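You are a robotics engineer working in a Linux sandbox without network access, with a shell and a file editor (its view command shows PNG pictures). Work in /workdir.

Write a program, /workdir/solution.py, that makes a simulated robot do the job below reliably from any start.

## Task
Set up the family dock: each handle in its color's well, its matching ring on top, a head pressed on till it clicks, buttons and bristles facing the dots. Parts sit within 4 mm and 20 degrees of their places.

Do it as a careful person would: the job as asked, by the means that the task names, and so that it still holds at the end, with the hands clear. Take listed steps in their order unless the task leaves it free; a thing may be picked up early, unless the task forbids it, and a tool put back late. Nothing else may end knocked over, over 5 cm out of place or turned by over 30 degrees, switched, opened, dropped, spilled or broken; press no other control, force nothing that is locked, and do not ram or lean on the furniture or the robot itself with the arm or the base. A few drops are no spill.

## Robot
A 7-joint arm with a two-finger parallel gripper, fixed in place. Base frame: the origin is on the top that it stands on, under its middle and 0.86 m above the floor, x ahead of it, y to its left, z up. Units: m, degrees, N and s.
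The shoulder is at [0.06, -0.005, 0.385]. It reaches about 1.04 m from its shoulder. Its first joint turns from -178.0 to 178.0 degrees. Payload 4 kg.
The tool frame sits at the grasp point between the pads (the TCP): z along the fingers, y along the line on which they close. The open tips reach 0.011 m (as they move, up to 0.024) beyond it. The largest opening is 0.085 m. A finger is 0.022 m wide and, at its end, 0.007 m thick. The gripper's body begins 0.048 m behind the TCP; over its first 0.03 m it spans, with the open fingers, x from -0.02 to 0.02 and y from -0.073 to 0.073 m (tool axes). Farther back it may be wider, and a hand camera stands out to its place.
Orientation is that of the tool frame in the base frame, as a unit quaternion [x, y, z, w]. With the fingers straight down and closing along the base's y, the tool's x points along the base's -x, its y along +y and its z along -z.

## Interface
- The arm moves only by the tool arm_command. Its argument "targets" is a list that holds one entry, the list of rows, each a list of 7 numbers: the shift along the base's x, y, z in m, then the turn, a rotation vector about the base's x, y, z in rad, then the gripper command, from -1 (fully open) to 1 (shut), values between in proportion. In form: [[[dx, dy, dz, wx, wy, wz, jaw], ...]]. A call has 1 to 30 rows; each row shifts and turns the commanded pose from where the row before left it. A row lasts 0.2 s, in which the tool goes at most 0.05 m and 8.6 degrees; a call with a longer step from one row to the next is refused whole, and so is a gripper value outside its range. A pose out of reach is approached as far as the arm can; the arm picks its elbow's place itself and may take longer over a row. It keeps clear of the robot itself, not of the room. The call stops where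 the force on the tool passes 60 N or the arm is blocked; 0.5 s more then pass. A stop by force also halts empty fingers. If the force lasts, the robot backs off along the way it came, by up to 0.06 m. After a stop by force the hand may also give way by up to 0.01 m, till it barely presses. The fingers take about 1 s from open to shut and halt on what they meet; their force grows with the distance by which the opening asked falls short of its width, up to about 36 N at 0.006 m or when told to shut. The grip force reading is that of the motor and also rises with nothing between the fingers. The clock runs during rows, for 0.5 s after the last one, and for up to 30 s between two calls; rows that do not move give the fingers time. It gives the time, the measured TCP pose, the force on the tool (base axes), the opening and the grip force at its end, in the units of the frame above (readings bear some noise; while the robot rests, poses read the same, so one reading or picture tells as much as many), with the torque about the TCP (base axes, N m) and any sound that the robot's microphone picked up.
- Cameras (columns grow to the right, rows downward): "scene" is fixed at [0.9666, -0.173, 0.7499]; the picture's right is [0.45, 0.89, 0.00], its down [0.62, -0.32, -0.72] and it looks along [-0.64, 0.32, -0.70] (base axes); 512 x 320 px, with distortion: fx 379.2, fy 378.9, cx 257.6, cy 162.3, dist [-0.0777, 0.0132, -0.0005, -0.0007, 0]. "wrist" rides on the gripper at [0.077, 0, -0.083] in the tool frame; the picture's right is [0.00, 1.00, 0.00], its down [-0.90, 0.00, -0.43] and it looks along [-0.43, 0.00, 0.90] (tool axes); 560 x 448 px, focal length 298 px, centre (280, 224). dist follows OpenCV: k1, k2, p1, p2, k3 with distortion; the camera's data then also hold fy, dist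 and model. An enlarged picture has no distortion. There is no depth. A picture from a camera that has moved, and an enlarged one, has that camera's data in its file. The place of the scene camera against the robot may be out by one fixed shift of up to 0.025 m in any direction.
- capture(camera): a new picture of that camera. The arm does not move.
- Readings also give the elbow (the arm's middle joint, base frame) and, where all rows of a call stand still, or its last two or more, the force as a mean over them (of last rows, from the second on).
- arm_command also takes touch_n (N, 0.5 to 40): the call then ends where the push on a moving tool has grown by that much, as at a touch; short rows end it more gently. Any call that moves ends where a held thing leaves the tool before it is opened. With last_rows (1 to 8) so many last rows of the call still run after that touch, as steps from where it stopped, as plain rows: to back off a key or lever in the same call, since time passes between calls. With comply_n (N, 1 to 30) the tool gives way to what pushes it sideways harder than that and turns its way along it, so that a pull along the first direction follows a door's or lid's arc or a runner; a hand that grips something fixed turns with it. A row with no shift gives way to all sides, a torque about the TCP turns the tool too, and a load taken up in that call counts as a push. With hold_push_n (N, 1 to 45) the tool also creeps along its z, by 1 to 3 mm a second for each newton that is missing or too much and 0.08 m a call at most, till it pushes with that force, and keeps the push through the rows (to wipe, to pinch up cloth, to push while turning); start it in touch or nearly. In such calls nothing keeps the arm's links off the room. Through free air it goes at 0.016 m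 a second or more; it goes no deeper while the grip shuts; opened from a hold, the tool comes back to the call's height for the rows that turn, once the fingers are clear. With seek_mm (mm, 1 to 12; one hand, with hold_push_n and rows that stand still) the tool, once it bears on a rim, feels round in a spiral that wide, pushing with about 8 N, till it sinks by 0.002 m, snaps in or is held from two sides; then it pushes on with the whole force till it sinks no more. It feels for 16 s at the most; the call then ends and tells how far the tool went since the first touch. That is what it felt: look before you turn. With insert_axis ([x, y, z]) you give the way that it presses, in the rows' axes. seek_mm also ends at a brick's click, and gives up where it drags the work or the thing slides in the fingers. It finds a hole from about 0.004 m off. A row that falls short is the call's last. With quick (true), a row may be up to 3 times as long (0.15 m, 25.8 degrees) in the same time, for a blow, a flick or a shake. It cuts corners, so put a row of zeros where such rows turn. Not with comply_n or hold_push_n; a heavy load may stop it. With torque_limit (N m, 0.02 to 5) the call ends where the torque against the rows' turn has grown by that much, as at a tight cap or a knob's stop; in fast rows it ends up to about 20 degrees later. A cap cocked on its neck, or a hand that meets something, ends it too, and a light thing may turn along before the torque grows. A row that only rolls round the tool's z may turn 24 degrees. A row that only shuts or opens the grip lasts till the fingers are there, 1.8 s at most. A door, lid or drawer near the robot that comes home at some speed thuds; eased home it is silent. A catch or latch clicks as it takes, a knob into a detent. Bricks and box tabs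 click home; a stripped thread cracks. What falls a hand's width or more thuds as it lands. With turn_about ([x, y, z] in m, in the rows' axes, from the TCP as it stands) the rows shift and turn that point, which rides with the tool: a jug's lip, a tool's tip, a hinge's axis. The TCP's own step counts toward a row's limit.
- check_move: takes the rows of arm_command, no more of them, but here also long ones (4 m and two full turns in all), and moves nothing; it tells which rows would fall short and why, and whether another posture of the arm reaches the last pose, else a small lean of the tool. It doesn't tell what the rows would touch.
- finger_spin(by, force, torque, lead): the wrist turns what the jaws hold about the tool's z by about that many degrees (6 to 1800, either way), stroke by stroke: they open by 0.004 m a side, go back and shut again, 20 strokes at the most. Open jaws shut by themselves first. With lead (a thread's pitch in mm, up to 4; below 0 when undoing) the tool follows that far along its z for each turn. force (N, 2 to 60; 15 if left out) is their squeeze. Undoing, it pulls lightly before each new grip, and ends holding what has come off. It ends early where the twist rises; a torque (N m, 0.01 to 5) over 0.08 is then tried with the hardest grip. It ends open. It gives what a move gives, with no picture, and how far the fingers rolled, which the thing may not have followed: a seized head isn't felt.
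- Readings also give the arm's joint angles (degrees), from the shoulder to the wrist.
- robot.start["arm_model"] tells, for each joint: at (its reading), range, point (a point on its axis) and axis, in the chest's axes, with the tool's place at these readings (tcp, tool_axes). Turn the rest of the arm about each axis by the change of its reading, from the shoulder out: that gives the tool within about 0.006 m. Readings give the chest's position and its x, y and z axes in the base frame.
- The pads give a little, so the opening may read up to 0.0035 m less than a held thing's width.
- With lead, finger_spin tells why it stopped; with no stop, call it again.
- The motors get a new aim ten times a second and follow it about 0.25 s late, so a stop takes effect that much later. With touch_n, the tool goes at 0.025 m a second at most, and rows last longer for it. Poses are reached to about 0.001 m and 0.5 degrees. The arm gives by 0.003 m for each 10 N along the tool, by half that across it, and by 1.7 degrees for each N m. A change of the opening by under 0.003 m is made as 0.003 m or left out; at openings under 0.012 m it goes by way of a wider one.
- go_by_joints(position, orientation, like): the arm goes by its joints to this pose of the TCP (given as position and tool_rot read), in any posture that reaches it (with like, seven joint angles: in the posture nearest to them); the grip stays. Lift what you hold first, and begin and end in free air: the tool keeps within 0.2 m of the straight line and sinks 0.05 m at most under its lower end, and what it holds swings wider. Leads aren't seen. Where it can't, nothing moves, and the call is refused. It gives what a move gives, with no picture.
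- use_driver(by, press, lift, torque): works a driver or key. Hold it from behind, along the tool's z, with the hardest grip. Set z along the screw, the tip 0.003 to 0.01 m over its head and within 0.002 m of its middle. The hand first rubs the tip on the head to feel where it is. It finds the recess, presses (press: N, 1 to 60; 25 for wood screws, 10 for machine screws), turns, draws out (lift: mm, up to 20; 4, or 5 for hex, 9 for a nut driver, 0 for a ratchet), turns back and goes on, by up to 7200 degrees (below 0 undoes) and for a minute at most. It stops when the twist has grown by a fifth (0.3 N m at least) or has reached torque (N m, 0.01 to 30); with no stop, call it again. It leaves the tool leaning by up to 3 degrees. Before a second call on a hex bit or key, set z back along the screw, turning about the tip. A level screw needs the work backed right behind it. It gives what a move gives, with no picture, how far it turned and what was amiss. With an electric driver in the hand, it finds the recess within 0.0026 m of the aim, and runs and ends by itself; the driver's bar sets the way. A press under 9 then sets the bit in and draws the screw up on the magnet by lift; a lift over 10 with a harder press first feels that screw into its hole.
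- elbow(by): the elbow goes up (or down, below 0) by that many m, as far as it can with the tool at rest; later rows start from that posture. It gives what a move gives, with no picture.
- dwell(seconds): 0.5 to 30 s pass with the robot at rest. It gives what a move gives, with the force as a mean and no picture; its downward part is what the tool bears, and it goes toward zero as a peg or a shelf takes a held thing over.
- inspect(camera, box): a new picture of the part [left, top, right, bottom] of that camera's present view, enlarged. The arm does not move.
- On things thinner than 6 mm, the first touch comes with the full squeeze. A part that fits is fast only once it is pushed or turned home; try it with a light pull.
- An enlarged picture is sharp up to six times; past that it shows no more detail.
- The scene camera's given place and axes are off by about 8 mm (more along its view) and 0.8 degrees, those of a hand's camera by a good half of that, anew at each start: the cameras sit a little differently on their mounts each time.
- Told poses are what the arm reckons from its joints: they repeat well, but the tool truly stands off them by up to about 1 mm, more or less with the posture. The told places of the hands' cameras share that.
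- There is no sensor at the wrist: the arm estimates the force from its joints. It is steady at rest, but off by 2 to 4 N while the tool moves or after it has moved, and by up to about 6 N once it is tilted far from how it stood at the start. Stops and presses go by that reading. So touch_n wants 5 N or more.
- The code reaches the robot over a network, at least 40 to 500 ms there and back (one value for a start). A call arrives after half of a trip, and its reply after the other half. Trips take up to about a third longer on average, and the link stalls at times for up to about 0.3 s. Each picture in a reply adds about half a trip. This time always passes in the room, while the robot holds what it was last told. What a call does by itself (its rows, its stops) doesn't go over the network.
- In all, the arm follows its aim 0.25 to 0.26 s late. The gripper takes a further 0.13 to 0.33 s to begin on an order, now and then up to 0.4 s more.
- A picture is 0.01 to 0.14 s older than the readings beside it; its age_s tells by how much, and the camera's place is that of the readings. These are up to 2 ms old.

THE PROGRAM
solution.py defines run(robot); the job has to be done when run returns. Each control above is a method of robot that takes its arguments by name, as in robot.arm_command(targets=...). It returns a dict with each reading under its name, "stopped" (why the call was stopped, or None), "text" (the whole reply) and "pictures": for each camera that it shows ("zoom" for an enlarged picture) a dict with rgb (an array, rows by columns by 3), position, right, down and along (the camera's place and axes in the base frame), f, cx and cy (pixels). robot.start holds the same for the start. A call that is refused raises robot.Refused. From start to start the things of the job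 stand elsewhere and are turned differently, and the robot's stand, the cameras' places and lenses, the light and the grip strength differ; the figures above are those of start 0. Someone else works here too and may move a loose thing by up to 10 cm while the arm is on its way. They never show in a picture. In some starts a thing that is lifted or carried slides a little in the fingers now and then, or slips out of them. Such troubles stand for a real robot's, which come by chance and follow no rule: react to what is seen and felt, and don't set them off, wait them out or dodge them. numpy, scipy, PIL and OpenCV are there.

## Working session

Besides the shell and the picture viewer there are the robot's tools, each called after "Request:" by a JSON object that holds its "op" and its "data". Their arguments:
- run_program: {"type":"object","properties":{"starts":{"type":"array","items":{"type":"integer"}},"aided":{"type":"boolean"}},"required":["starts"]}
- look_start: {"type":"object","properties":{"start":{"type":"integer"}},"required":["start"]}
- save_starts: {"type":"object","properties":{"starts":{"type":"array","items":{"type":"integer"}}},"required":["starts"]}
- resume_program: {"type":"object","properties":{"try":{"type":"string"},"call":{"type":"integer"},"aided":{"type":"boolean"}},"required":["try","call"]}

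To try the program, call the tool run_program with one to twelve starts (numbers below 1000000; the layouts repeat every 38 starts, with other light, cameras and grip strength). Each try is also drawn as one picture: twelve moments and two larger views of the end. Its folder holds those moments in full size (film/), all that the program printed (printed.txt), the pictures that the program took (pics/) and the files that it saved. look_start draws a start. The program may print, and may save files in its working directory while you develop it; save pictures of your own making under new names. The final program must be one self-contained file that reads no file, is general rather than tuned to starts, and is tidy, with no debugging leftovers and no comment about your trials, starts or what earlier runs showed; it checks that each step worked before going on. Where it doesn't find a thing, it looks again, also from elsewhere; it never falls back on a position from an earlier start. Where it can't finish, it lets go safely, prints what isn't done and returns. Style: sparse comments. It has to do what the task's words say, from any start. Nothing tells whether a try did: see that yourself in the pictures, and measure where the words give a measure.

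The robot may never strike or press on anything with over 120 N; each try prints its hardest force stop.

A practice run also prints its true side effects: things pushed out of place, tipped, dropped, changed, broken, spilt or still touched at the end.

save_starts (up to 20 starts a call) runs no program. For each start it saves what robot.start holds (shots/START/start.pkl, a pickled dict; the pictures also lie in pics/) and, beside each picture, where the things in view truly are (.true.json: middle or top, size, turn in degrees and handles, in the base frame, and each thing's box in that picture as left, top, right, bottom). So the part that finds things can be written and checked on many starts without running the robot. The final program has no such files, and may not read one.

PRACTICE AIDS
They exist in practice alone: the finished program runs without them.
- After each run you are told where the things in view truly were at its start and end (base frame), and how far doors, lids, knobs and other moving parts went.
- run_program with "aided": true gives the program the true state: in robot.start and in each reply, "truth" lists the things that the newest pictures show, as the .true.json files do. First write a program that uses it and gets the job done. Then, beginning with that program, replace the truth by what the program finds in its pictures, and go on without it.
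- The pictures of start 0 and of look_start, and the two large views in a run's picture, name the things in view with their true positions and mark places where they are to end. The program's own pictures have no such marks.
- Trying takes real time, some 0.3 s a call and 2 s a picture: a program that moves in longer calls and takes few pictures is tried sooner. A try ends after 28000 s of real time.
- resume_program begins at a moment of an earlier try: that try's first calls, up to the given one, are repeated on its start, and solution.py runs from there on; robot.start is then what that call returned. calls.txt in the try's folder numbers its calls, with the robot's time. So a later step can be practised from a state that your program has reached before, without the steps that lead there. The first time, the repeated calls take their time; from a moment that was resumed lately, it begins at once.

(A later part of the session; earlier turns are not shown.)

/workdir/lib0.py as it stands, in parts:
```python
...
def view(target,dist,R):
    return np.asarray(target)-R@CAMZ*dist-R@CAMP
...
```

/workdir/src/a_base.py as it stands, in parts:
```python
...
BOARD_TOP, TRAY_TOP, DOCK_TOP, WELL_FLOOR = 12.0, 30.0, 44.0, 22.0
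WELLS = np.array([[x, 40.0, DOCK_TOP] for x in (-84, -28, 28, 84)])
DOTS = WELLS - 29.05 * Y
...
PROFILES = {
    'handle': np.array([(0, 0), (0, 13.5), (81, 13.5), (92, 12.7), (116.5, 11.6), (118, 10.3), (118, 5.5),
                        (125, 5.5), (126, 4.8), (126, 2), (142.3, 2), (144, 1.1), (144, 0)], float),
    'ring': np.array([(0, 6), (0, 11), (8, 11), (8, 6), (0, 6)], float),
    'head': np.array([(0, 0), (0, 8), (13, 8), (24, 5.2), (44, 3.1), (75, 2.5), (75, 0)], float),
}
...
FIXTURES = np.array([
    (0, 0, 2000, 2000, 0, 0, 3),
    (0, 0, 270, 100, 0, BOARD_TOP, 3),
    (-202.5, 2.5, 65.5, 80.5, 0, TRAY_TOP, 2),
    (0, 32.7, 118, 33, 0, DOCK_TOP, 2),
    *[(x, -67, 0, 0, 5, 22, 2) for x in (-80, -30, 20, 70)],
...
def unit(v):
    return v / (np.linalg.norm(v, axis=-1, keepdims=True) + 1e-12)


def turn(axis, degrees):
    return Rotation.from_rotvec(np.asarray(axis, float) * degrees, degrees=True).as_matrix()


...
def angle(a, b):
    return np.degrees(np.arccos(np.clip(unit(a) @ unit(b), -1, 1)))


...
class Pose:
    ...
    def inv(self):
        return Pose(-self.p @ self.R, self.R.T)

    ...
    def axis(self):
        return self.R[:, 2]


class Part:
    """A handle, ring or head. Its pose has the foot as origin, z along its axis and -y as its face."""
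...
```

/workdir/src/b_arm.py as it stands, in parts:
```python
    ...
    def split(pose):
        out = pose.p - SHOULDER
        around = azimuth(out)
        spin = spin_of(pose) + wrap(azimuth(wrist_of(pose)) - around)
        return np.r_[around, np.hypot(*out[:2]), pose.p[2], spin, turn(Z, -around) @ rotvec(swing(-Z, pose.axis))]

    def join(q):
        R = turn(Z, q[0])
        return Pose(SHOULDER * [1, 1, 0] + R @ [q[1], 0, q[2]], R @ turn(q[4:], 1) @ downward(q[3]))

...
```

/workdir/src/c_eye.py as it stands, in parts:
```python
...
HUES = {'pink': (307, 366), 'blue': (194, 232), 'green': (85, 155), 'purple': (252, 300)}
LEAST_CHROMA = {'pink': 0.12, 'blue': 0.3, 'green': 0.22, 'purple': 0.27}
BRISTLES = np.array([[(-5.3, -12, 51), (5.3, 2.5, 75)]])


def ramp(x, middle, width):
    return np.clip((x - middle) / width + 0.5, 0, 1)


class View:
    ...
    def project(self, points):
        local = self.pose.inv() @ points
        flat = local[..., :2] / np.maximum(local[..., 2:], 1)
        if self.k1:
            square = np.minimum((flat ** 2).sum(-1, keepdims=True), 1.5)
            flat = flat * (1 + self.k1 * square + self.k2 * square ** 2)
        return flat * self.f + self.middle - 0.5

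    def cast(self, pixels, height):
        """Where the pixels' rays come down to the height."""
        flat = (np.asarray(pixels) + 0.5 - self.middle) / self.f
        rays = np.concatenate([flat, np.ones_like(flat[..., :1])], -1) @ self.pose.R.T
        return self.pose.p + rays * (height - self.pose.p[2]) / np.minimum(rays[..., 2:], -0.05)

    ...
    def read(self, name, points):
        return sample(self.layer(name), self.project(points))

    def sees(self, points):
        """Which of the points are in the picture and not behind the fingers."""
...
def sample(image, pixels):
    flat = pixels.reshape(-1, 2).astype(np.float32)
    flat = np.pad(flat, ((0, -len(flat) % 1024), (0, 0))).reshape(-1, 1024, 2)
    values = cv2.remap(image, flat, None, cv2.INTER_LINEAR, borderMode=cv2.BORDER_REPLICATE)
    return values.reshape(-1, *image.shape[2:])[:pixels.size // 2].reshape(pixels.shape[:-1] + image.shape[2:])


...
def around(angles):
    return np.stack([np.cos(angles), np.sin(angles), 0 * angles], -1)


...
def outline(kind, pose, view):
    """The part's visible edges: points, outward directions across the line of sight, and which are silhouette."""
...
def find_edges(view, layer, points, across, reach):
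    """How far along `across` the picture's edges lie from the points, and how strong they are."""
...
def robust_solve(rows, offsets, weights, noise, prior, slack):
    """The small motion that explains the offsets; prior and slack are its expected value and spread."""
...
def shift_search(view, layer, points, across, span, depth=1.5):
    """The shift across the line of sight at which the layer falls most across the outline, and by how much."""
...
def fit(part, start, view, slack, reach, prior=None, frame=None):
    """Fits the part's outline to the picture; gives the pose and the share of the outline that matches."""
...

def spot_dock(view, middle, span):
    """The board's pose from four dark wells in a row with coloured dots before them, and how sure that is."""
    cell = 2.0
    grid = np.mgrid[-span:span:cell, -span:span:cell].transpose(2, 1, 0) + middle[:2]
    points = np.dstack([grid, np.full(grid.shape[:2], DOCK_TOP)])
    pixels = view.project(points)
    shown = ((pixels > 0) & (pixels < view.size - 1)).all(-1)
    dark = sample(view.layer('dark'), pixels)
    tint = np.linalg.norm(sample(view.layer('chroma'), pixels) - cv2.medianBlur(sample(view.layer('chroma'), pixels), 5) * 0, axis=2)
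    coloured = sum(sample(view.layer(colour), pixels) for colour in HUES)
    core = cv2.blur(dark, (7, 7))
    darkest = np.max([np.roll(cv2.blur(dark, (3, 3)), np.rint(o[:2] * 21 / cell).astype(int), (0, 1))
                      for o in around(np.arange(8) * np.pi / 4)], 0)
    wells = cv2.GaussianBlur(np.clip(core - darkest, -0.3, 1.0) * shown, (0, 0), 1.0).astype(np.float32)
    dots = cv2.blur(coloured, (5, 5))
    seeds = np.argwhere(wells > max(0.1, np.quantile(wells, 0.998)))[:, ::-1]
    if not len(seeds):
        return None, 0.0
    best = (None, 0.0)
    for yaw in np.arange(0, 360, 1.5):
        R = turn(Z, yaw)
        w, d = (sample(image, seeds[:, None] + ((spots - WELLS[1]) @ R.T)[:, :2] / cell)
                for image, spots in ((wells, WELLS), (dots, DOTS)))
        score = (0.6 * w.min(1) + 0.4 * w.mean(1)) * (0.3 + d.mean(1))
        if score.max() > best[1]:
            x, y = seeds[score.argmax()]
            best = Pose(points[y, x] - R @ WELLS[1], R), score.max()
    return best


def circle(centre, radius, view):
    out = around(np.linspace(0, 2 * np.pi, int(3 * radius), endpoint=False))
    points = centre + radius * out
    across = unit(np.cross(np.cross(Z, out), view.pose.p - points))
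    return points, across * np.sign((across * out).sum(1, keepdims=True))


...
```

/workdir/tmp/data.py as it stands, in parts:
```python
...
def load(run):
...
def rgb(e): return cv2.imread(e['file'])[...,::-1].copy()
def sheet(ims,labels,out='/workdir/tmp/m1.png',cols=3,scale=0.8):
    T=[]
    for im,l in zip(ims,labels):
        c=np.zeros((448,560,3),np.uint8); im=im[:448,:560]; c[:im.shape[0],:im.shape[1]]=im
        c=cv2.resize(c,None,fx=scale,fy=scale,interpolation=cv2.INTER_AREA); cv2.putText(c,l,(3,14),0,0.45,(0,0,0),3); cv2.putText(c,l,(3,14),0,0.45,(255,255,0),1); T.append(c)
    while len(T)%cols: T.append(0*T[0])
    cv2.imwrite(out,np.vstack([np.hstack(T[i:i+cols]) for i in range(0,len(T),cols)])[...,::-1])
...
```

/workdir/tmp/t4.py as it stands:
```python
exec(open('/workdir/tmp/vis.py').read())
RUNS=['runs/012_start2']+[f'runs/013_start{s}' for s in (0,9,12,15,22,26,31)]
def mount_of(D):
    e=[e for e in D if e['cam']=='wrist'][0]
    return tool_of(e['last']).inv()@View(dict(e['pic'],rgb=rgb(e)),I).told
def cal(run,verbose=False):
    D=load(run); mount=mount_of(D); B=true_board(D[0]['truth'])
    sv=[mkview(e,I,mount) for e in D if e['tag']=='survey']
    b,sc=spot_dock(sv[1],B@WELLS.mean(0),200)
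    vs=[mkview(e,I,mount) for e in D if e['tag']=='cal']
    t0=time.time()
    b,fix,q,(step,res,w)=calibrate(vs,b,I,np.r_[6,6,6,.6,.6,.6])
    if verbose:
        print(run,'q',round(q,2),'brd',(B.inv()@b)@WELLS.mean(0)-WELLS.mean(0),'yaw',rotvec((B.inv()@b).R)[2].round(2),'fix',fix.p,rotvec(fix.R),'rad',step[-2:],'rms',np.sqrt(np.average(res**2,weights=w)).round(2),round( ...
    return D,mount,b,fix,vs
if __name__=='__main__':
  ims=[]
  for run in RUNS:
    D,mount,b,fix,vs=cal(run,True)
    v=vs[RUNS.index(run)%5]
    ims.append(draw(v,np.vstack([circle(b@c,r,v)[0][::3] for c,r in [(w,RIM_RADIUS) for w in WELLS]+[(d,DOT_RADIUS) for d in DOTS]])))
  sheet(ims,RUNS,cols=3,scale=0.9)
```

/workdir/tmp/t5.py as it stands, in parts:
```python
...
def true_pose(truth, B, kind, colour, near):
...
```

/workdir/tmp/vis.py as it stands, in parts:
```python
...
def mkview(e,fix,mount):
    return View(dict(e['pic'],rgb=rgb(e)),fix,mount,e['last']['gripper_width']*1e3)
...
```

View /workdir/tmp/m2.png

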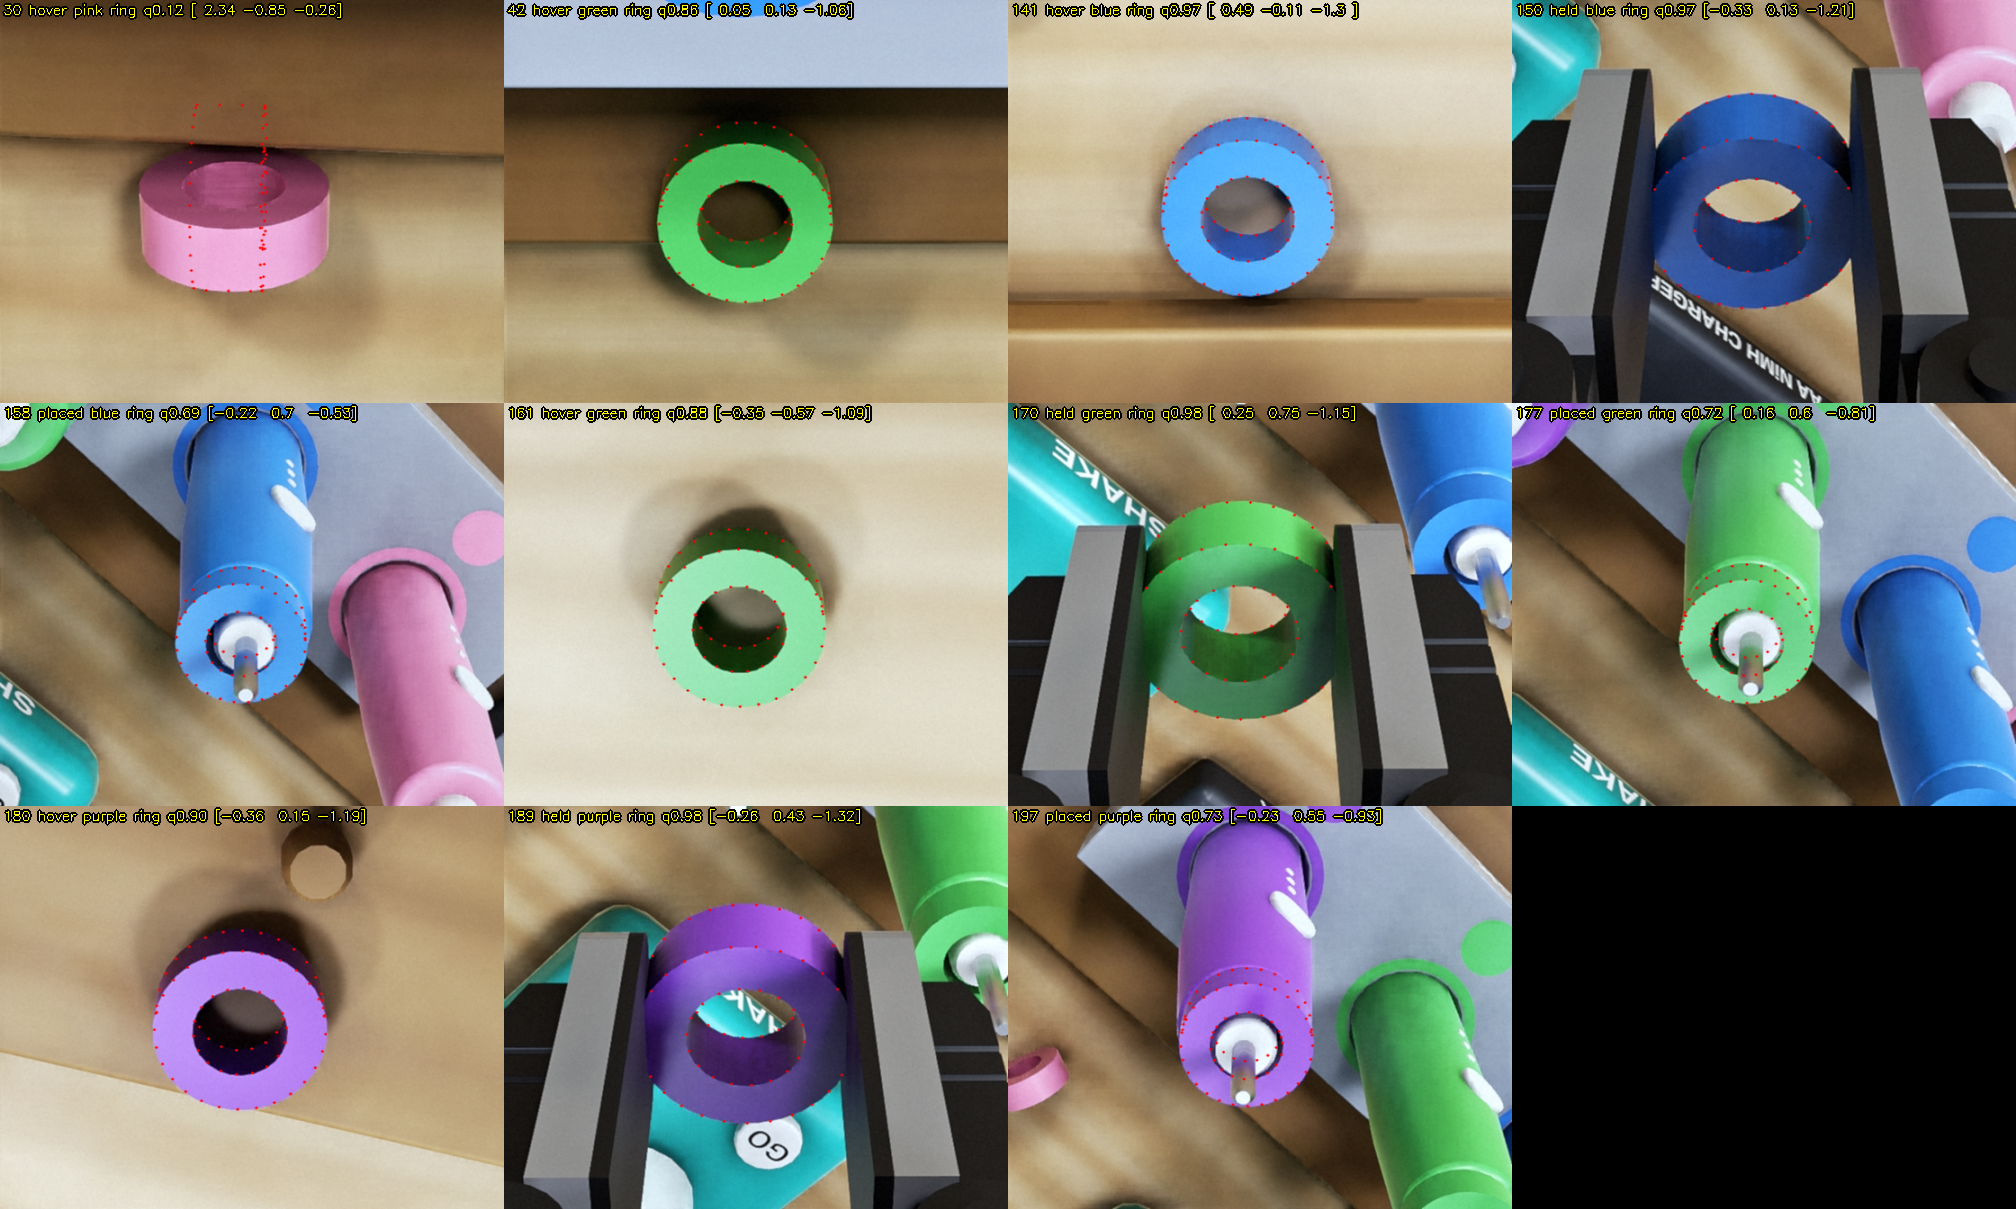

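View /workdir/tmp/m1.png

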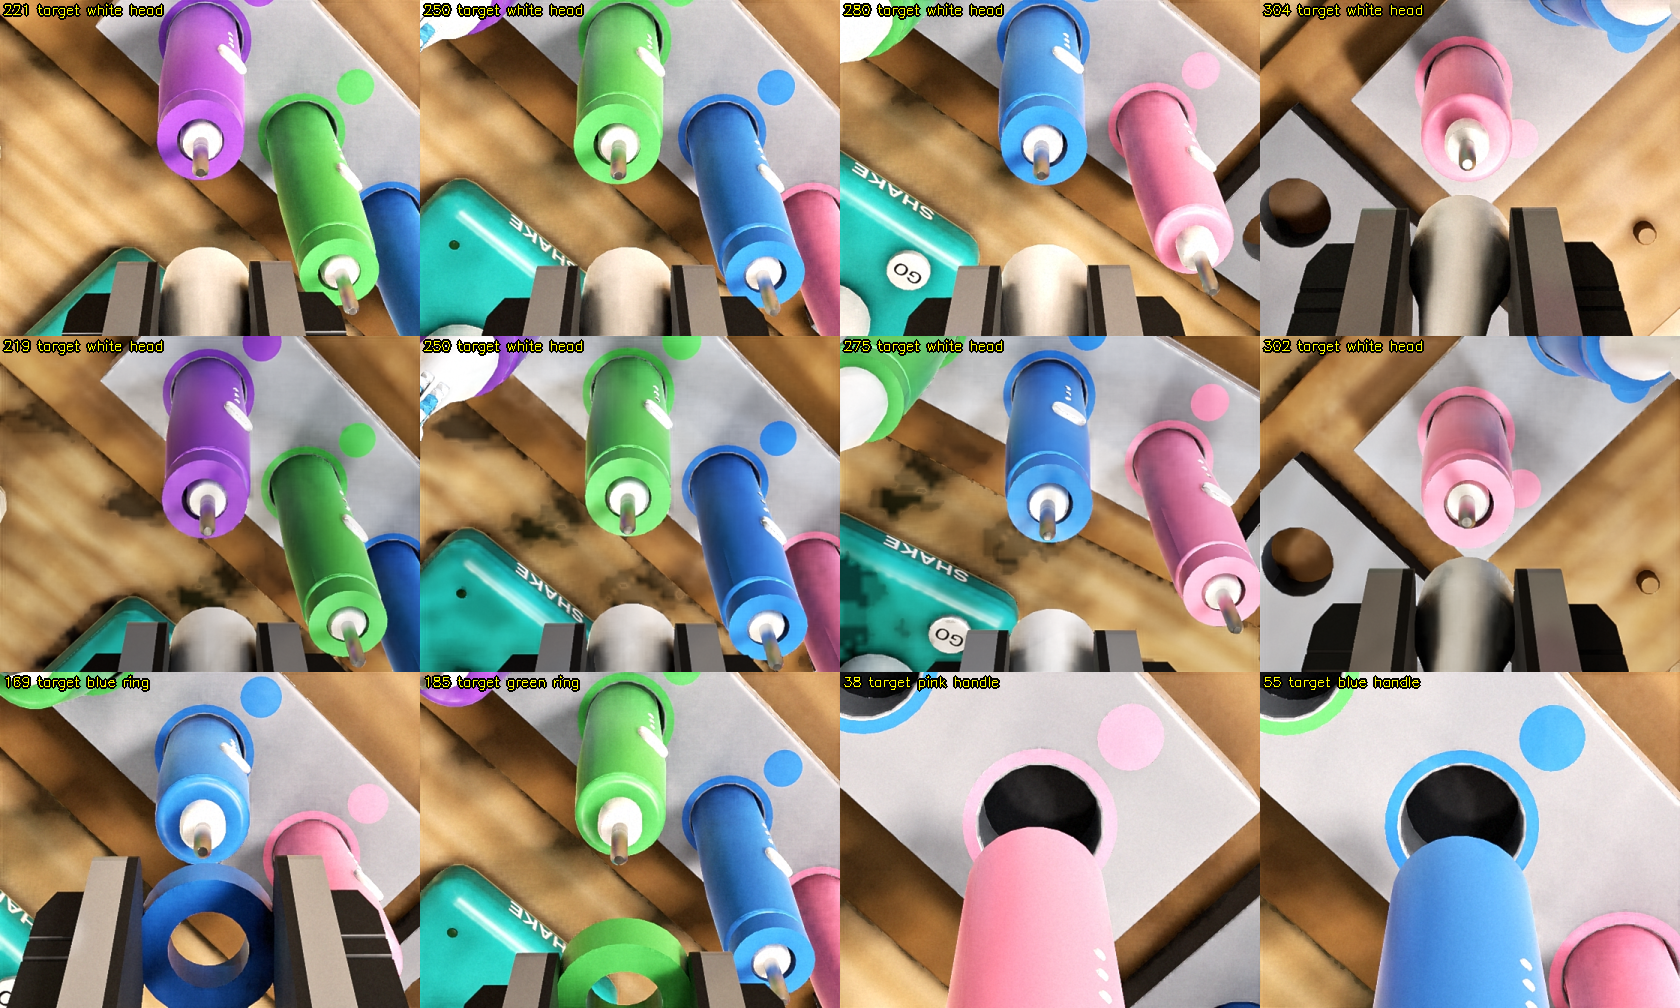

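```bash
cd /workdir && cat > tmp/t8.py <<'E'
exec(open('/workdir/tmp/t5.py').read().split("if __name__=='__main__':\n  ims=[];labs")[0])
for run in ['runs/013_start15','runs/013_start9','runs/013_start26','runs/013_start0']:
    D,mount,B,fix,vs=cal(run)
    for e in D:
        w=e['tag'].split()
        if len(w)==3 and w[0]=='hover' and w[2]=='ring':
            v=mkview(e,fix,mount); tp,t=true_pose(e['truth'],B,w[2],w[1],v.tool.p)
            if tp is None or t['tilt']>5: continue
            tp.p[2]=B.p[2]+(12 if tp.p[2]>6 else 0)
            part=Part('ring',w[1],tp)
            p,q=fit(part,tp,v,np.r_[3,3,1e-3,1e-3,1e-3,1e-3],3.0)
            P,A,rim,_=outline('ring',p,v); o,s=find_edges(v,'tones',P,A,0.8)
            L=p.inv()@P; r=np.hypot(*L.T[:2]); out=unit(L*[1,1,0])@p.R.T
            rows=np.c_[A[:,:2],(A*out).sum(1)*(r>9),(A*out).sum(1)*(r<9),A[:,2]*(L[:,2]>7.9),np.ones(len(P))*rim*0]
            st=robust_solve(rows,o,ramp(s,.06,.08),0.06,np.zeros(6),np.ones(6)*2)
            print(run[-3:],e['n'],w[1],round(q,2),st[2:5])
E
python3 tmp/t8.py
```

```text
t15 42 green 0.84 [ 0.21  0.08 -0.01]
t15 141 blue 0.94 [ 0.22  0.08 -0.08]
t15 161 green 0.86 [ 0.19  0.08 -0.08]
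t15 180 purple 0.87 [ 0.23  0.07 -0.1 ]
rt9 177 green 0.88 [ 0.19  0.09 -0.1 ]
rt9 193 purple 0.95 [ 0.2   0.1  -0.03]
t26 30 blue 0.96 [ 0.19  0.09 -0.04]
t26 118 pink 0.63 [ 0.18  0.06 -0.1 ]
t26 137 blue 0.98 [ 0.17  0.08 -0.05]
t26 158 green 0.92 [ 0.2   0.09 -0.03]
t26 192 purple 0.93 [ 0.17  0.09 -0.05]
rt0 105 pink 0.65 [ 0.22  0.08 -0.11]
rt0 138 blue 0.82 [ 0.2   0.09 -0.17]
rt0 158 green 0.97 [ 0.2   0.08 -0.09]
rt0 192 purple 0.55 [ 0.19  0.08 -0.13]
```

```bash
cd /workdir && sed -i "s/np.array(\[(0, 6), (0, 11), (8, 11), (8, 6), (0, 6)\], float)/np.array([(0, 6.1), (0, 11.2), (8, 11.2), (8, 6.1), (0, 6.1)], float)/" src/a_base.py && python3 - <<'E'
import sys; sys.path.insert(0,'tmp')
from data import *
import glob
out=[]
for r in sorted(glob.glob('runs/01[23]*')):
    try: D=load(r)
    except Exception as ex: print(r,ex); continue
    for e in D:
        ly=[t for t in e['truth'] if ('head' in t['name'] or 'handle' in t['name']) and t.get('tilt',0)>25]
        if ly: print(r,e['n'],e['tag'],e['cam'],[(t['name'][-8:],t['centre'],t['tilt'],t['yaw'],t['foot_top_z']) for t in ly]); out.append(e)
E=out[-12:]
sheet([rgb(e) for e in E],[f"{e['n']} {e['tag']}" for e in E],cols=4,scale=0.75)
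E
```

```text
runs/012_start2 223 placed white head zoom [('ush head', [0.596, 0.209, 0.019], 93, -86.0, [0.008, 0.03])]
runs/012_start2 226 hover white head zoom [('ush head', [0.596, 0.209, 0.019], 93, -86.0, [0.008, 0.03])]
runs/012_start2 234 held white head zoom [('ush head', [0.596, 0.208, 0.019], 93, -86.0, [0.008, 0.03])]
runs/012_start2 235 target white head zoom [('ush head', [0.596, 0.208, 0.019], 93, -86.0, [0.008, 0.03])]
runs/012_start2 253 placed white head zoom [('ush head', [0.596, 0.209, 0.019], 93, -86.0, [0.008, 0.03]), ('ush head', [0.399, 0.359, 0.014], 81, -90.0, [-0.001, 0.029])]
runs/012_start2 256 hover white head zoom [('ush head', [0.596, 0.209, 0.019], 93, -86.0, [0.008, 0.03]), ('ush head', [0.399, 0.359, 0.014], 81, -90.0, [-0.001, 0.029])]
runs/012_start2 264 held white head zoom [('ush head', [0.595, 0.208, 0.019], 93, -86.0, [0.008, 0.03]), ('ush head', [0.399, 0.359, 0.014], 82, -90.0, [-0.001, 0.029])]
runs/012_start2 265 target white head zoom [('ush head', [0.595, 0.208, 0.019], 93, -86.0, [0.008, 0.03]), ('ush head', [0.399, 0.359, 0.014], 82, -90.0, [-0.001, 0.029])]
runs/012_start2 282 placed white head zoom [('ush head', [0.595, 0.208, 0.019], 93, -86.0, [0.008, 0.03]), ('ush head', [0.399, 0.359, 0.014], 82, -90.0, [-0.001, 0.029]), ('ush head', [0.348, 0.388, 0.009], 86, 22.0, [-0.003, 0.021])]
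runs/012_start2 285 hover white head zoom [('ush head', [0.595, 0.208, 0.019], 93, -86.0, [0.008, 0.03]), ('ush head', [0.399, 0.359, 0.014], 82, -90.0, [-0.001, 0.029]), ('ush head', [0.348, 0.388, 0.009], 86, 22.0, [-0.003, 0.021])]
runs/012_start2 294 held white head zoom [('ush head', [0.595, 0.208, 0.019], 93, -86.0, [0.008, 0.03]), ('ush head', [0.399, 0.359, 0.014], 82, -90.0, [-0.001, 0.029]), ('ush head', [0.348, 0.388, 0.009], 86, 22.0, [-0.003, 0.021])]
runs/012_start2 295 target white head zoom [('ush head', [0.595, 0.208, 0.019], 93, -86.0, [0.008, 0.03]), ('ush head', [0.399, 0.359, 0.014], 82, -90.0, [-0.001, 0.029]), ('ush head', [0.348, 0.388, 0.009], 86, 22.0, [-0.003, 0.021])]
runs/012_start2 311 placed white head zoom [('ush head', [0.595, 0.208, 0.019], 93, -86.0, [0.008, 0.03]), ('ush head', [0.399, 0.359, 0.014], 82, -90.0, [-0.001, 0.029]), ('ush head', [0.265, 0.383, 0.007], 93, 86.0, [-0.004, 0.018]), ('ush head', [0.348, 0.388, 0.009], 86, 22.0, [-0.003, 0.021])]
runs/012_start2 314 end zoom [('ush head', [0.595, 0.208, 0.019], 93, -86.0, [0.008, 0.03]), ('ush head', [0.399, 0.359, 0.014], 82, -90.0, [-0.001, 0.029]), ('ush head', [0.265, 0.383, 0.007], 93, 86.0, [-0.004, 0.018]), ('ush head', [0.348, 0.388, 0.009], 86, 22.0, [-0.003, 0.021])]
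runs/013_start0 298 placed white head zoom [('ush head', [0.518, 0.163, 0.02], 93, 53.0, [0.006, 0.034])]
runs/013_start0 301 hover white head zoom [('ush head', [0.518, 0.163, 0.02], 93, 53.0, [0.006, 0.034])]
runs/013_start0 309 held white head zoom [('ush head', [0.518, 0.163, 0.02], 93, 53.0, [0.006, 0.034])]
runs/013_start0 310 target white head zoom [('ush head', [0.518, 0.163, 0.02], 93, 53.0, [0.006, 0.034])]
runs/013_start0 324 placed white head zoom [('ush head', [0.518, 0.163, 0.02], 93, 53.0, [0.006, 0.034])]
runs/013_start0 327 end zoom [('ush head', [0.518, 0.163, 0.02], 93, 53.0, [0.006, 0.034])]
runs/013_start12 57 trouble wrist [('h handle', [0.124, 0.377, 0.042], 91, 40.0, [0.026, 0.059])]
runs/013_start12 58 trouble scene [('h handle', [0.124, 0.377, 0.042], 91, 40.0, [0.026, 0.059])]
runs/013_start12 62 hover green handle zoom [('h handle', [0.124, 0.377, 0.042], 91, 40.0, [0.026, 0.059])]
runs/013_start12 67 trouble wrist [('h handle', [0.124, 0.377, 0.042], 91, 40.0, [0.026, 0.059])]
runs/013_start12 68 trouble scene [('h handle', [0.124, 0.377, 0.042], 91, 40.0, [0.026, 0.059])]
```

View /workdir/tmp/m1.png

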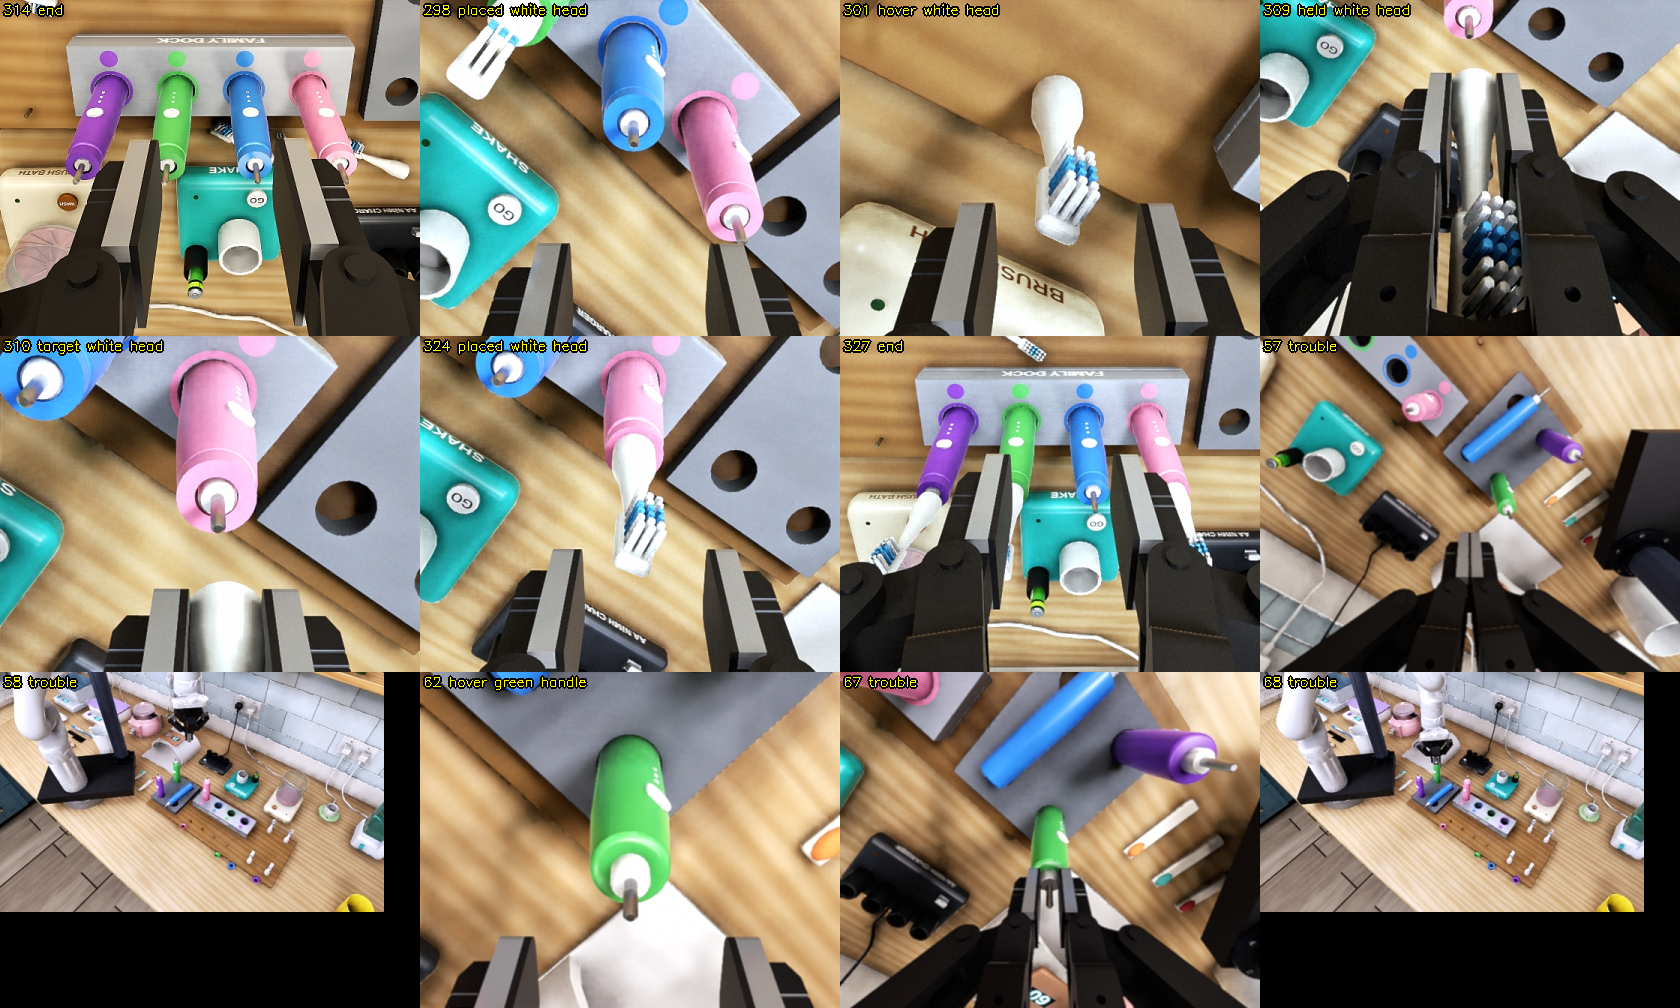

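```bash
cd /workdir && python3 - <<'E'
s=open('src/c_eye.py').read()
a=s.index("def spot_dock"); b=s.index("def circle")
new='''def overhead(view, middle, span, height):
    """A level grid of points, and a function that gives a layer of the picture at them."""
    grid = np.mgrid[-span:span:CELL, -span:span:CELL].transpose(2, 1, 0) + middle[:2]
    points = np.dstack([grid, np.full(grid.shape[:2], height)])
    pixels = view.project(points)
    shown = ((pixels > 0) & (pixels < view.size - 1)).all(-1)
    return points, lambda name: sample(view.layer(name), pixels) * shown


def spot_dock(view, middle, span):
    """The board's pose from four dark wells in a row with coloured dots before them, and how sure that is."""
    points, layer = overhead(view, middle, span, DOCK_TOP)
    dark = layer('dark')
    beside = np.max([np.roll(cv2.blur(dark, (3, 3)), np.rint(out[:2] * 21 / CELL).astype(int), (0, 1))
                     for out in around(np.arange(8) * np.pi / 4)], 0)
    wells = cv2.GaussianBlur(np.clip(cv2.blur(dark, (7, 7)) - beside, -0.3, 1.0), (0, 0), 1.0)
    dots = cv2.blur(sum(layer(colour) for colour in HUES), (5, 5))
    seeds = np.argwhere(wells > max(0.1, np.quantile(wells, 0.998)))[:, ::-1]
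    best = (None, 0.0)
    for yaw in np.arange(0, 360 if len(seeds) else 0, 1.5):
        R = turn(Z, yaw)
        w, d = (sample(image, seeds[:, None] + ((spots - WELLS[1]) @ R.T)[:, :2] / CELL)
                for image, spots in ((wells, WELLS), (dots, DOTS)))
        score = (0.6 * w.min(1) + 0.4 * w.mean(1)) * (0.3 + d.mean(1))
        if score.max() > best[1]:
            x, y = seeds[score.argmax()]
            best = Pose(points[y, x] - R @ WELLS[1], R), score.max()
    return best


'''
s=s[:a]+new+s[b:]
s=s.replace("BRISTLES = np.array([[(-5.3, -12, 51), (5.3, 2.5, 75)]])\n","""BRISTLES = np.array([[(-5.3, -12, 51), (5.3, 2.5, 75)]])
CELL = 2.0
ATTITUDES = [np.eye(3)] + [turn(Z, a) @ turn(X, tilt) for tilt, step in ((30, 30), (58, 20), (88, 15))
                           for a in range(0, 360, step)]
""")
s+='''def level_under(board, points, supports):
    local = (board.inv() @ points)[..., None, :2]
    over = (np.abs(local - supports[:, :2]) < supports[:, 2:4]).all(-1)
    return board.p[2] + (over * supports[:, 5]).max(-1)


def lowest(kind, pose):
    heights, radii = PROFILES[kind].T
    return pose.p[2] + (heights * pose.axis[2] - radii * np.hypot(*pose.axis[:2])).min()


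def resting(kind, R, pixels, height, view, board):
    """The feet of parts that rest in attitude R with their axis at that height seen at the pixels."""
    supports = FIXTURES[1:2 if kind == 'handle' and R[2, 2] > 0.99 else 4]
    rise = height * R[2, 2] - lowest(kind, Pose([0, 0, 0], R))
    level = level_under(board, view.cast(pixels, board.p[2] + BOARD_TOP + rise) - height * R[:, 2], supports)
    return view.cast(pixels, (level + rise)[..., None]) - height * R[:, 2]


def ridge_scores(kind, colour, view, feet, axis):
    """How well a band of the colour, shaped like the part, runs from each of the feet along the axis."""
    heights = np.linspace(35 if axis[2] > 0.99 else 5, 112, 9) if kind == 'handle' else np.linspace(3, 48, 9)
    radii = np.interp(heights, *PROFILES[kind][1:].T)[:, None]
    sight = unit(view.pose.p - feet)
    side = unit(np.cross(axis, sight))[:, None]
    spine = feet[:, None] + heights[:, None] * axis
    core = [view.read(colour, spine + s * 0.6 * radii * side) for s in (-1, 1)]
    flank = [view.read(colour, spine + s * (radii + 3.5) * side) for s in (-1, 1)]
    score = np.clip(np.minimum(*core) - (flank[0] + flank[1]) / 2, -0.3, 0.8).mean(1)
    height, way = (118, 1) if kind == 'handle' else (0, -1)
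    beyond = feet + height * axis + way * np.cross(sight, side[:, 0]) * (radii[0] * np.abs(sight @ axis) + 3.5)[:, None]
    end = np.minimum(*core)[:, -(way > 0)] - view.read(colour, beyond)
    return 0.75 * score + 0.25 * np.clip(end, -0.3, 0.8)


def sightings(kind, colour, view, board):
    """Poses at which the picture may show such a part, as (score, pose), the likeliest first."""
    grain = view.grain(view.cast(view.size / 2, board.p[2] + 30))
    size = 2 * int(PROFILES[kind][1:, 1].max() / grain) + 1
    near, far = (cv2.blur(view.layer(colour), (k, k)) for k in (size * (2 if kind == 'head' else 3) // 3, 2 * size))
    blobs = near - (2 if kind == 'ring' else 1) * (4 * far - near) / 3
    if kind == 'ring':
        rows, columns = np.nonzero((blobs > 0.08) & (blobs >= cv2.dilate(blobs, np.ones((size, size)))))
        feet = resting(kind, np.eye(3), np.c_[columns, rows], 4, view, board)
        found = [(score, Pose(foot, board.R)) for score, foot in zip(blobs[rows, columns], feet)]
    else:
        stride = max(1, round(size / 10))
        coarse = blobs[::stride, ::stride]
        order = np.argsort(-coarse, axis=None)[:min(1500, (coarse > 0.08).sum())]
        pixels = stride * np.column_stack(np.unravel_index(order, coarse.shape))[:, ::-1]
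        found = []
        for R in ATTITUDES if len(pixels) else ():
            feet = resting(kind, board.R @ R, pixels, 80 if kind == 'handle' else 9, view, board)
            scores = ridge_scores(kind, colour, view, feet, board.R @ R[:, 2]) + 0.1 * (R[2, 2] > 0.99)
            found += [(scores[i], Pose(feet[i], board.R @ R)) for i in np.argsort(-scores)[:150] if scores[i] > 0.2]
    return sorted(found, key=lambda sighting: -sighting[0])


def distinct(found, apart, degrees=180):
    kept = []
    for _, pose in found:
        if all(np.linalg.norm(pose.p - other.p) > apart or angle(pose.axis, other.axis) > degrees for other in kept):
            kept.append(pose)
    return kept


def aligned(part, pose, view, span):
    """The pose, shifted in the picture till its outline covers the part's colour, as (score, pose)."""
    points, across, rim, _ = outline(part.kind, pose, view)
    if rim.sum() < 12:
        return 0.0, pose
    shift, score = shift_search(view, part.colour, points[rim], across[rim], span)
    middle = pose @ (part.length / 2 * Z)
    return score, pose + (view.cast(view.project(middle + shift), middle[2]) - middle)


def settle(part, guess, view, board):
    """Fits a part that rests on something; gives the pose and the quality of the fit."""
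    square = guess.axis[2] > 0.99
    pose, quality = fit(part, guess, view, np.r_[6, 6, 8, [0.5 if square else 15] * 3], 3 if square else 5)
    if not square:
        pose, quality = fit(part, pose, view, np.r_[6, 6, 8, 8, 8, 8], 2)
    middle = pose @ (part.length / 2 * Z)
    gaps = board.p[2] + LEVELS - lowest(part.kind, pose)
    gap = gaps[np.abs(gaps).argmin()]
    if abs(gap) < 0.02 * np.linalg.norm(view.pose.p - middle):
        pose = pose + (view.cast(view.project(middle), middle[2] + gap) - middle)
    return pose, quality


def identify(part, view, board, near, radius):
    """The pose of such a part within the radius of the point in a close picture, and the quality of its fit."""
    half = part.length / 2 * Z
    found = [(score, pose) for score, pose in sightings(part.kind, part.colour, view, board)
             if np.linalg.norm(view.project(pose @ half) - view.project(near)) * view.grain(near) < radius]
    if part.kind == 'ring' and found:
        pixel = view.project(found[0][1] @ half)
        poses = [Pose(resting('ring', board.R @ R, pixel, 4, view, board), board.R @ R) for R in ATTITUDES]
        found = [aligned(part, pose, view, 6) for pose in poses]
        found = sorted(((score + 0.1 * (pose.axis[2] > 0.99), pose) for score, pose in found), key=lambda f: -f[0])
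    best = (None, 0.0)
    for guess in distinct(found, 25, 20)[:6]:
        pose, quality = settle(part, guess, view, board)
        if quality > best[1] + 0.03:
            best = pose, quality
        if quality > 0.85:
            break
    if best[0] and part.kind == 'ring' and best[0].axis[2] < 0:
        return best[0] @ Pose(8 * Z, turn(X, 180)), best[1]
    return best


def mark_of(kind):
    """Points and normals of the button or the blue tufts, their layer, and how far off it is plain again."""
    if kind == 'handle':
        points = [(x, -15, 80 + z) for x in np.arange(-5, 6) for z in np.arange(-5, 6) if np.hypot(x, z) < 5.5]
        return np.array(points), np.tile(-Y, (len(points), 1)), 'white', 14
    faces = [((x, -12, z), -Y) for x in np.arange(-4, 5) for z in np.arange(60.5, 67)]
    faces += [((4.2 * s, y, z), s * X) for s in (-1, 1) for y in np.arange(-11.5, -3) for z in np.arange(60.5, 67)]
    return *map(np.array, zip(*faces)), 'blue', 8


def facing(part, pose, view):
    """The pose turned about its axis to where the picture shows the part's face, or None."""
    points, normals, layer, apart = mark_of(part.kind)
    poses = [pose @ Pose([0, 0, 0], turn(Z, a)) for a in range(0, 360, 2)]
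    scores = []
    for option in poses:
        spots = option @ points
        area = np.clip(normals @ option.R.T @ unit(view.pose.p - spots.mean(0)), 0, None) * view.sees(spots)
        plain = np.maximum(*(view.read(layer, spots + s * apart * pose.axis) for s in (-1, 1)))
        scores.append(area @ (np.clip(view.read(layer, spots) - plain, -1, 1) - 0.1))
    return poses[np.argmax(scores)], max(scores)


'''
s=s.replace("height - self.pose.p[2]) / np.minimum(rays[..., 2:], -0.05)","height - self.pose.p[2]) / np.minimum(rays[..., 2:], -0.05)")
open('src/c_eye.py','w').write(s)
s=open('src/a_base.py').read()
s=s.replace("WELLS = np.array","LEVELS = np.array([0, BOARD_TOP, WELL_FLOOR, TRAY_TOP, DOCK_TOP])\nWELLS = np.array",1)
open('src/a_base.py','w').write(s)
E
cat > tmp/t9.py <<'E'
exec(open('/workdir/tmp/t5.py').read().split("if __name__=='__main__':\n  ims=[];labs")[0])
KINDS=[(k,c) for k in ('handle','ring') for c in HUES]+[('head','white')]
NAME=lambda k,c:{'handle': c + ' brush', 'ring': c + ' marker', 'head': 'brush head'}[k]
if __name__=='__main__':
 for run in RUNS:
    D,mount,B,fix,vs=cal(run)
    for e in D:
        if e['tag']!='survey': continue
        v=mkview(e,fix,mount); out=[]; t0=time.time()
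        for k,c in KINDS:
            f=sightings(k,c,v,B); half=PROFILES[k][:,0].max()/2
            T=[np.array(t['centre'])*1e3 for t in e['truth'] if NAME(k,c) in t['name']]; T=[t for t in T if v.sees(t[None])[0]]
            kept=distinct(f,30 if k!='handle' else 60); sc={id(p):s for s,p in f}
            txt=[];hit=set()
            for p in kept[:8 if k=='head' else 4]:
                d=[np.linalg.norm(v.project(p@(half*Z))-v.project(t))*v.grain(t) for t in T]
                ok=len(d) and min(d)<(10 if k=='ring' else 20)
                if ok: hit.add(int(np.argmin(d)))
                txt.append(('+' if ok else '-')+f'{sc[id(p)]*10:.0f}'+('' if p.axis[2]>.99 else 'L'))
            out.append(k[:2]+c[:2]+':'+''.join(txt)+('!'*(len(T)-len(hit))))
        print(run[-3:],e['n'],*out,round(time.time()-t0,1))
E
python3 tmp/t9.py
```

```text
rt2 5 hapi:+9-6L-5-5L habl:+9+5L-4L-4 hagr:+8+7L-5L-5L hapu:+9+5L+4L-3L ripi:-3-3-2-2 ribl:-3+3-3-1 rigr:+6-4-3-1 ripu:-4-3+3-1 hewh:+9-9-9-9-8-8L-8L-8L 1.0
rt2 8 hapi:+9-7L-5L-5L habl:+9-8L+6L+5L hagr:+9+7L+6L+5L hapu:+9-8L+6L+5L ripi:+8-3-2-2 ribl:+5-3-3-1 rigr:+5-4-3-3 ripu:+4-3 hewh:+9+9+9+9-9-8L-8L-8L 1.0
rt2 11 hapi:-5-4L-4-4L habl:-8L-6L-5L-5L hagr:-7L-6L-5L-4 hapu:-3-3L-3L-3L ripi:+7-5-3-1 ribl:+5-4-3-2 rigr:+6-3-3-2 ripu:-3 hewh:+9+9+9+9+8L-8L-8L-8L 0.9
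rt0 5 hapi:+8-6-6L-5L habl:+9+6L-5L+5L hagr:+9-7L-6L+5L hapu:+9+6L+4L-4 ripi:+5-4 ribl:+7-3-2-1 rigr:+8-4-3 ripu:+7-4-3 hewh:-9+9-9-9-8-8L-7L-7L 1.0
rt0 8 hapi:+9+6L-6L-5L habl:+9+8L+5L+5L hagr:+9+8L+6L-5 hapu:+9+8L+6L+5L ripi:+6-4-1-1 ribl:+7-3-2 rigr:+8-4-3-3 ripu:+7-3-1 hewh:+9+9+9+9-8-8-8L-8L 0.9
rt0 11 hapi:-6L-6-5L-5L habl:-8L-7L-7L-6 hagr:-7-3-3L-3L hapu:-4-4L-3L-3L ripi:-8+5 ribl:+7-4-3-3 rigr:+8-3-2-2 ripu:+7-3 hewh:+9+9+9+9+8L-8L-8L-8L 0.8
rt9 5 hapi:+9-4L-3L-3 habl:+9+6L+4L-3L hagr:+8+5L-5L-5L hapu:+9+5L+4L+4L ripi:+5-2-2-2 ribl:-3-3 rigr:+5-4-3-1 ripu:+7-5-3 hewh:-9+9-9-9-8L-8L-8-8L 0.9
rt9 8 hapi:+9-7L-4L+4L habl:+9+8L+5L+5L hagr:+9+7L-5L+5L hapu:+9-8L+6L+5L ripi:+5-3-2-2 ribl:+7-3-3 rigr:+6-4-3-3 ripu:+6-3 hewh:+9+9+9+9-9-9-8L+8L 1.0
rt9 11 hapi:-6L-5L-5-5 habl:-8L-7-6L-6L hagr:-4L-3L-3L-3L hapu:-4-3-2L ripi:-2-2-2-2 ribl:+6-4-3-3 rigr:+7-3-2-2 ripu:+5-3 hewh:+9+9+9+9-8+8L-8L-8L 0.8
t12 5 hapi:+9-6-6L-6 habl:+9-5L+5L-4L hagr:+8-6L+4L-4L hapu:+9+6L-4L-4L ripi:+8-3-3-1 ribl:+8-3-2-2 rigr:+5-4-3 ripu:-3-3 hewh:-9-9+9-8-8L+8L-8-8L 1.1
t12 8 hapi:+9+6L-5L-4 habl:+9+8L+5L+5L hagr:+9+8L-5L+5L hapu:+9+8L+6L+5L ripi:+4-2-2-2 ribl:+7-3-3 rigr:+6-4-3-3 ripu:+7-3 hewh:+9+9+9+9-8-8-8-8L 0.9
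t12 11 hapi:-8L-8L-8L-7! habl:+8-8-7L+6L hagr:-8L-5-3L-3L hapu:-5-3L-3L-3L ripi:+8-3-2-2 ribl:+6-3-3 rigr:+5-4-4-3 ripu:+7-3 hewh:+9+9+9+9-8L+8L-8L+8L 1.0
t15 5 hapi:+9-6L-6L-5L habl:+9+7L-7L-5L hagr:+9-8L+5L+5L hapu:+9+5L-5+4L ripi:+6-3-1-1 ribl:+7-3-3-2 rigr:+8-4-3-1 ripu:+8-4-3 hewh:+9-9-9-9-8L-8L-8L-7L 1.0
t15 8 hapi:+9+6L+5L-5L habl:+9-8L-6-6L hagr:+9+8L+6L-6L hapu:+9-9-8L+6L ripi:+6-3-1 ribl:+7-2-2-2 rigr:+8-4-3-3 ripu:+8-3-1 hewh:+9+9+9+9-8-8L-8L-8L 0.9
t15 11 hapi:-8L-7L-6-6L habl:-8-8L+7L-6L hagr:-8L-4-4L-3L hapu:-8L-3L-3-3L ripi:+6-4-1-1 ribl:+7-3-3-1 rigr:+8-3-2 ripu:+8-4 hewh:+9+9+9+9-8L-8L+8L-8L 0.8
t22 5 hapi:+9-6L-6L-5L habl:+9+6L-5L-4L hagr:+9-6L+5L+4L hapu:+9+5L-4L-4L ripi:+8-3-3-1 ribl:-3-2 rigr:+7-3-3 ripu:-4-3! hewh:-9+9-9-9-8-8L-8L-8L 1.0
t22 8 hapi:+9-8L-6+6L habl:+9+8L-6L+5L hagr:+9+8L-5L-5L hapu:+9+8L+6L+5L ripi:+8-2-2-2 ribl:+8-3-3-1 rigr:+7-4-3-3 ripu:-3+2-1 hewh:+9+9+9+9-9-8L-8L-8L 0.9
t22 11 hapi:-7-6-6L-6L habl:-7L-7-7L-6 hagr:-5L-4-3L-3L hapu:-4-3L-2L-2L ripi:+8-3-3 ribl:+7-3-3-2 rigr:+5-3-2-2 ripu:-3 hewh:+9+9+9+9+8L-8L-8L-8L 0.9
t26 5 hapi:+9-5L-4L-4L habl:+9-8L+7L+5L hagr:+9+5L+5L-4L hapu:+9+4L-4L-3L ripi:+8-4-3-3 ribl:+7-3-3 rigr:+5-4-3 ripu:+7-3-3 hewh:+9-9-9-8-8L-8L-8L-8L 0.9
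t26 8 hapi:+9-7L+6L-4L habl:+9+8L-5L-4 hagr:+9+8L+5L+5L hapu:+9+8L+6L+5L ripi:+7-3-2-1 ribl:+6-4-3-1 rigr:-4-3-3-2 ripu:+7-3-1-1 hewh:+9+9+9+9-9-9-8-8 1.0
t26 11 hapi:-5-5L-5L-4 habl:-8L-7-6L-6L hagr:-3L-3L-2L-2L hapu:-4-2L ripi:+6-5-3-3 ribl:+6-4-3-3 rigr:-3-2-2-1 ripu:-3 hewh:+9+9+9+9-9+8L-8L-8L 0.8
t31 5 hapi:+9-6L-6L-5L habl:+9+8L-6L+5L hagr:+8-6L-6L+4L hapu:+9+5L+5L-4 ripi:+5-4-3-1 ribl:-3-2-2-1 rigr:-4-3+3 ripu:+6-3-3-1 hewh:+9-9-9-9-8-8-8L-8L 1.1
t31 8 hapi:+9-7L-5+5L habl:+9+8L-5L+5L hagr:+9+8L-5L+5L hapu:+9-8L+6L+5L ripi:+5-3-2-2 ribl:+8-3-3-1 rigr:-4-3-3-2! ripu:+7-3 hewh:+9+9+9+9-9-8L-8L-8L 1.0
t31 11 hapi:-6L-6L-5-5L habl:-7L-7L-6-6L hagr:-5L-4-4L-3L hapu:-4-3L-3L-3L ripi:-8+5-3 ribl:+7-3-2-2 rigr:-3-3-2-1 ripu:-3 hewh:+9+9+9+9+8L-8L-8L-8L 0.9
```

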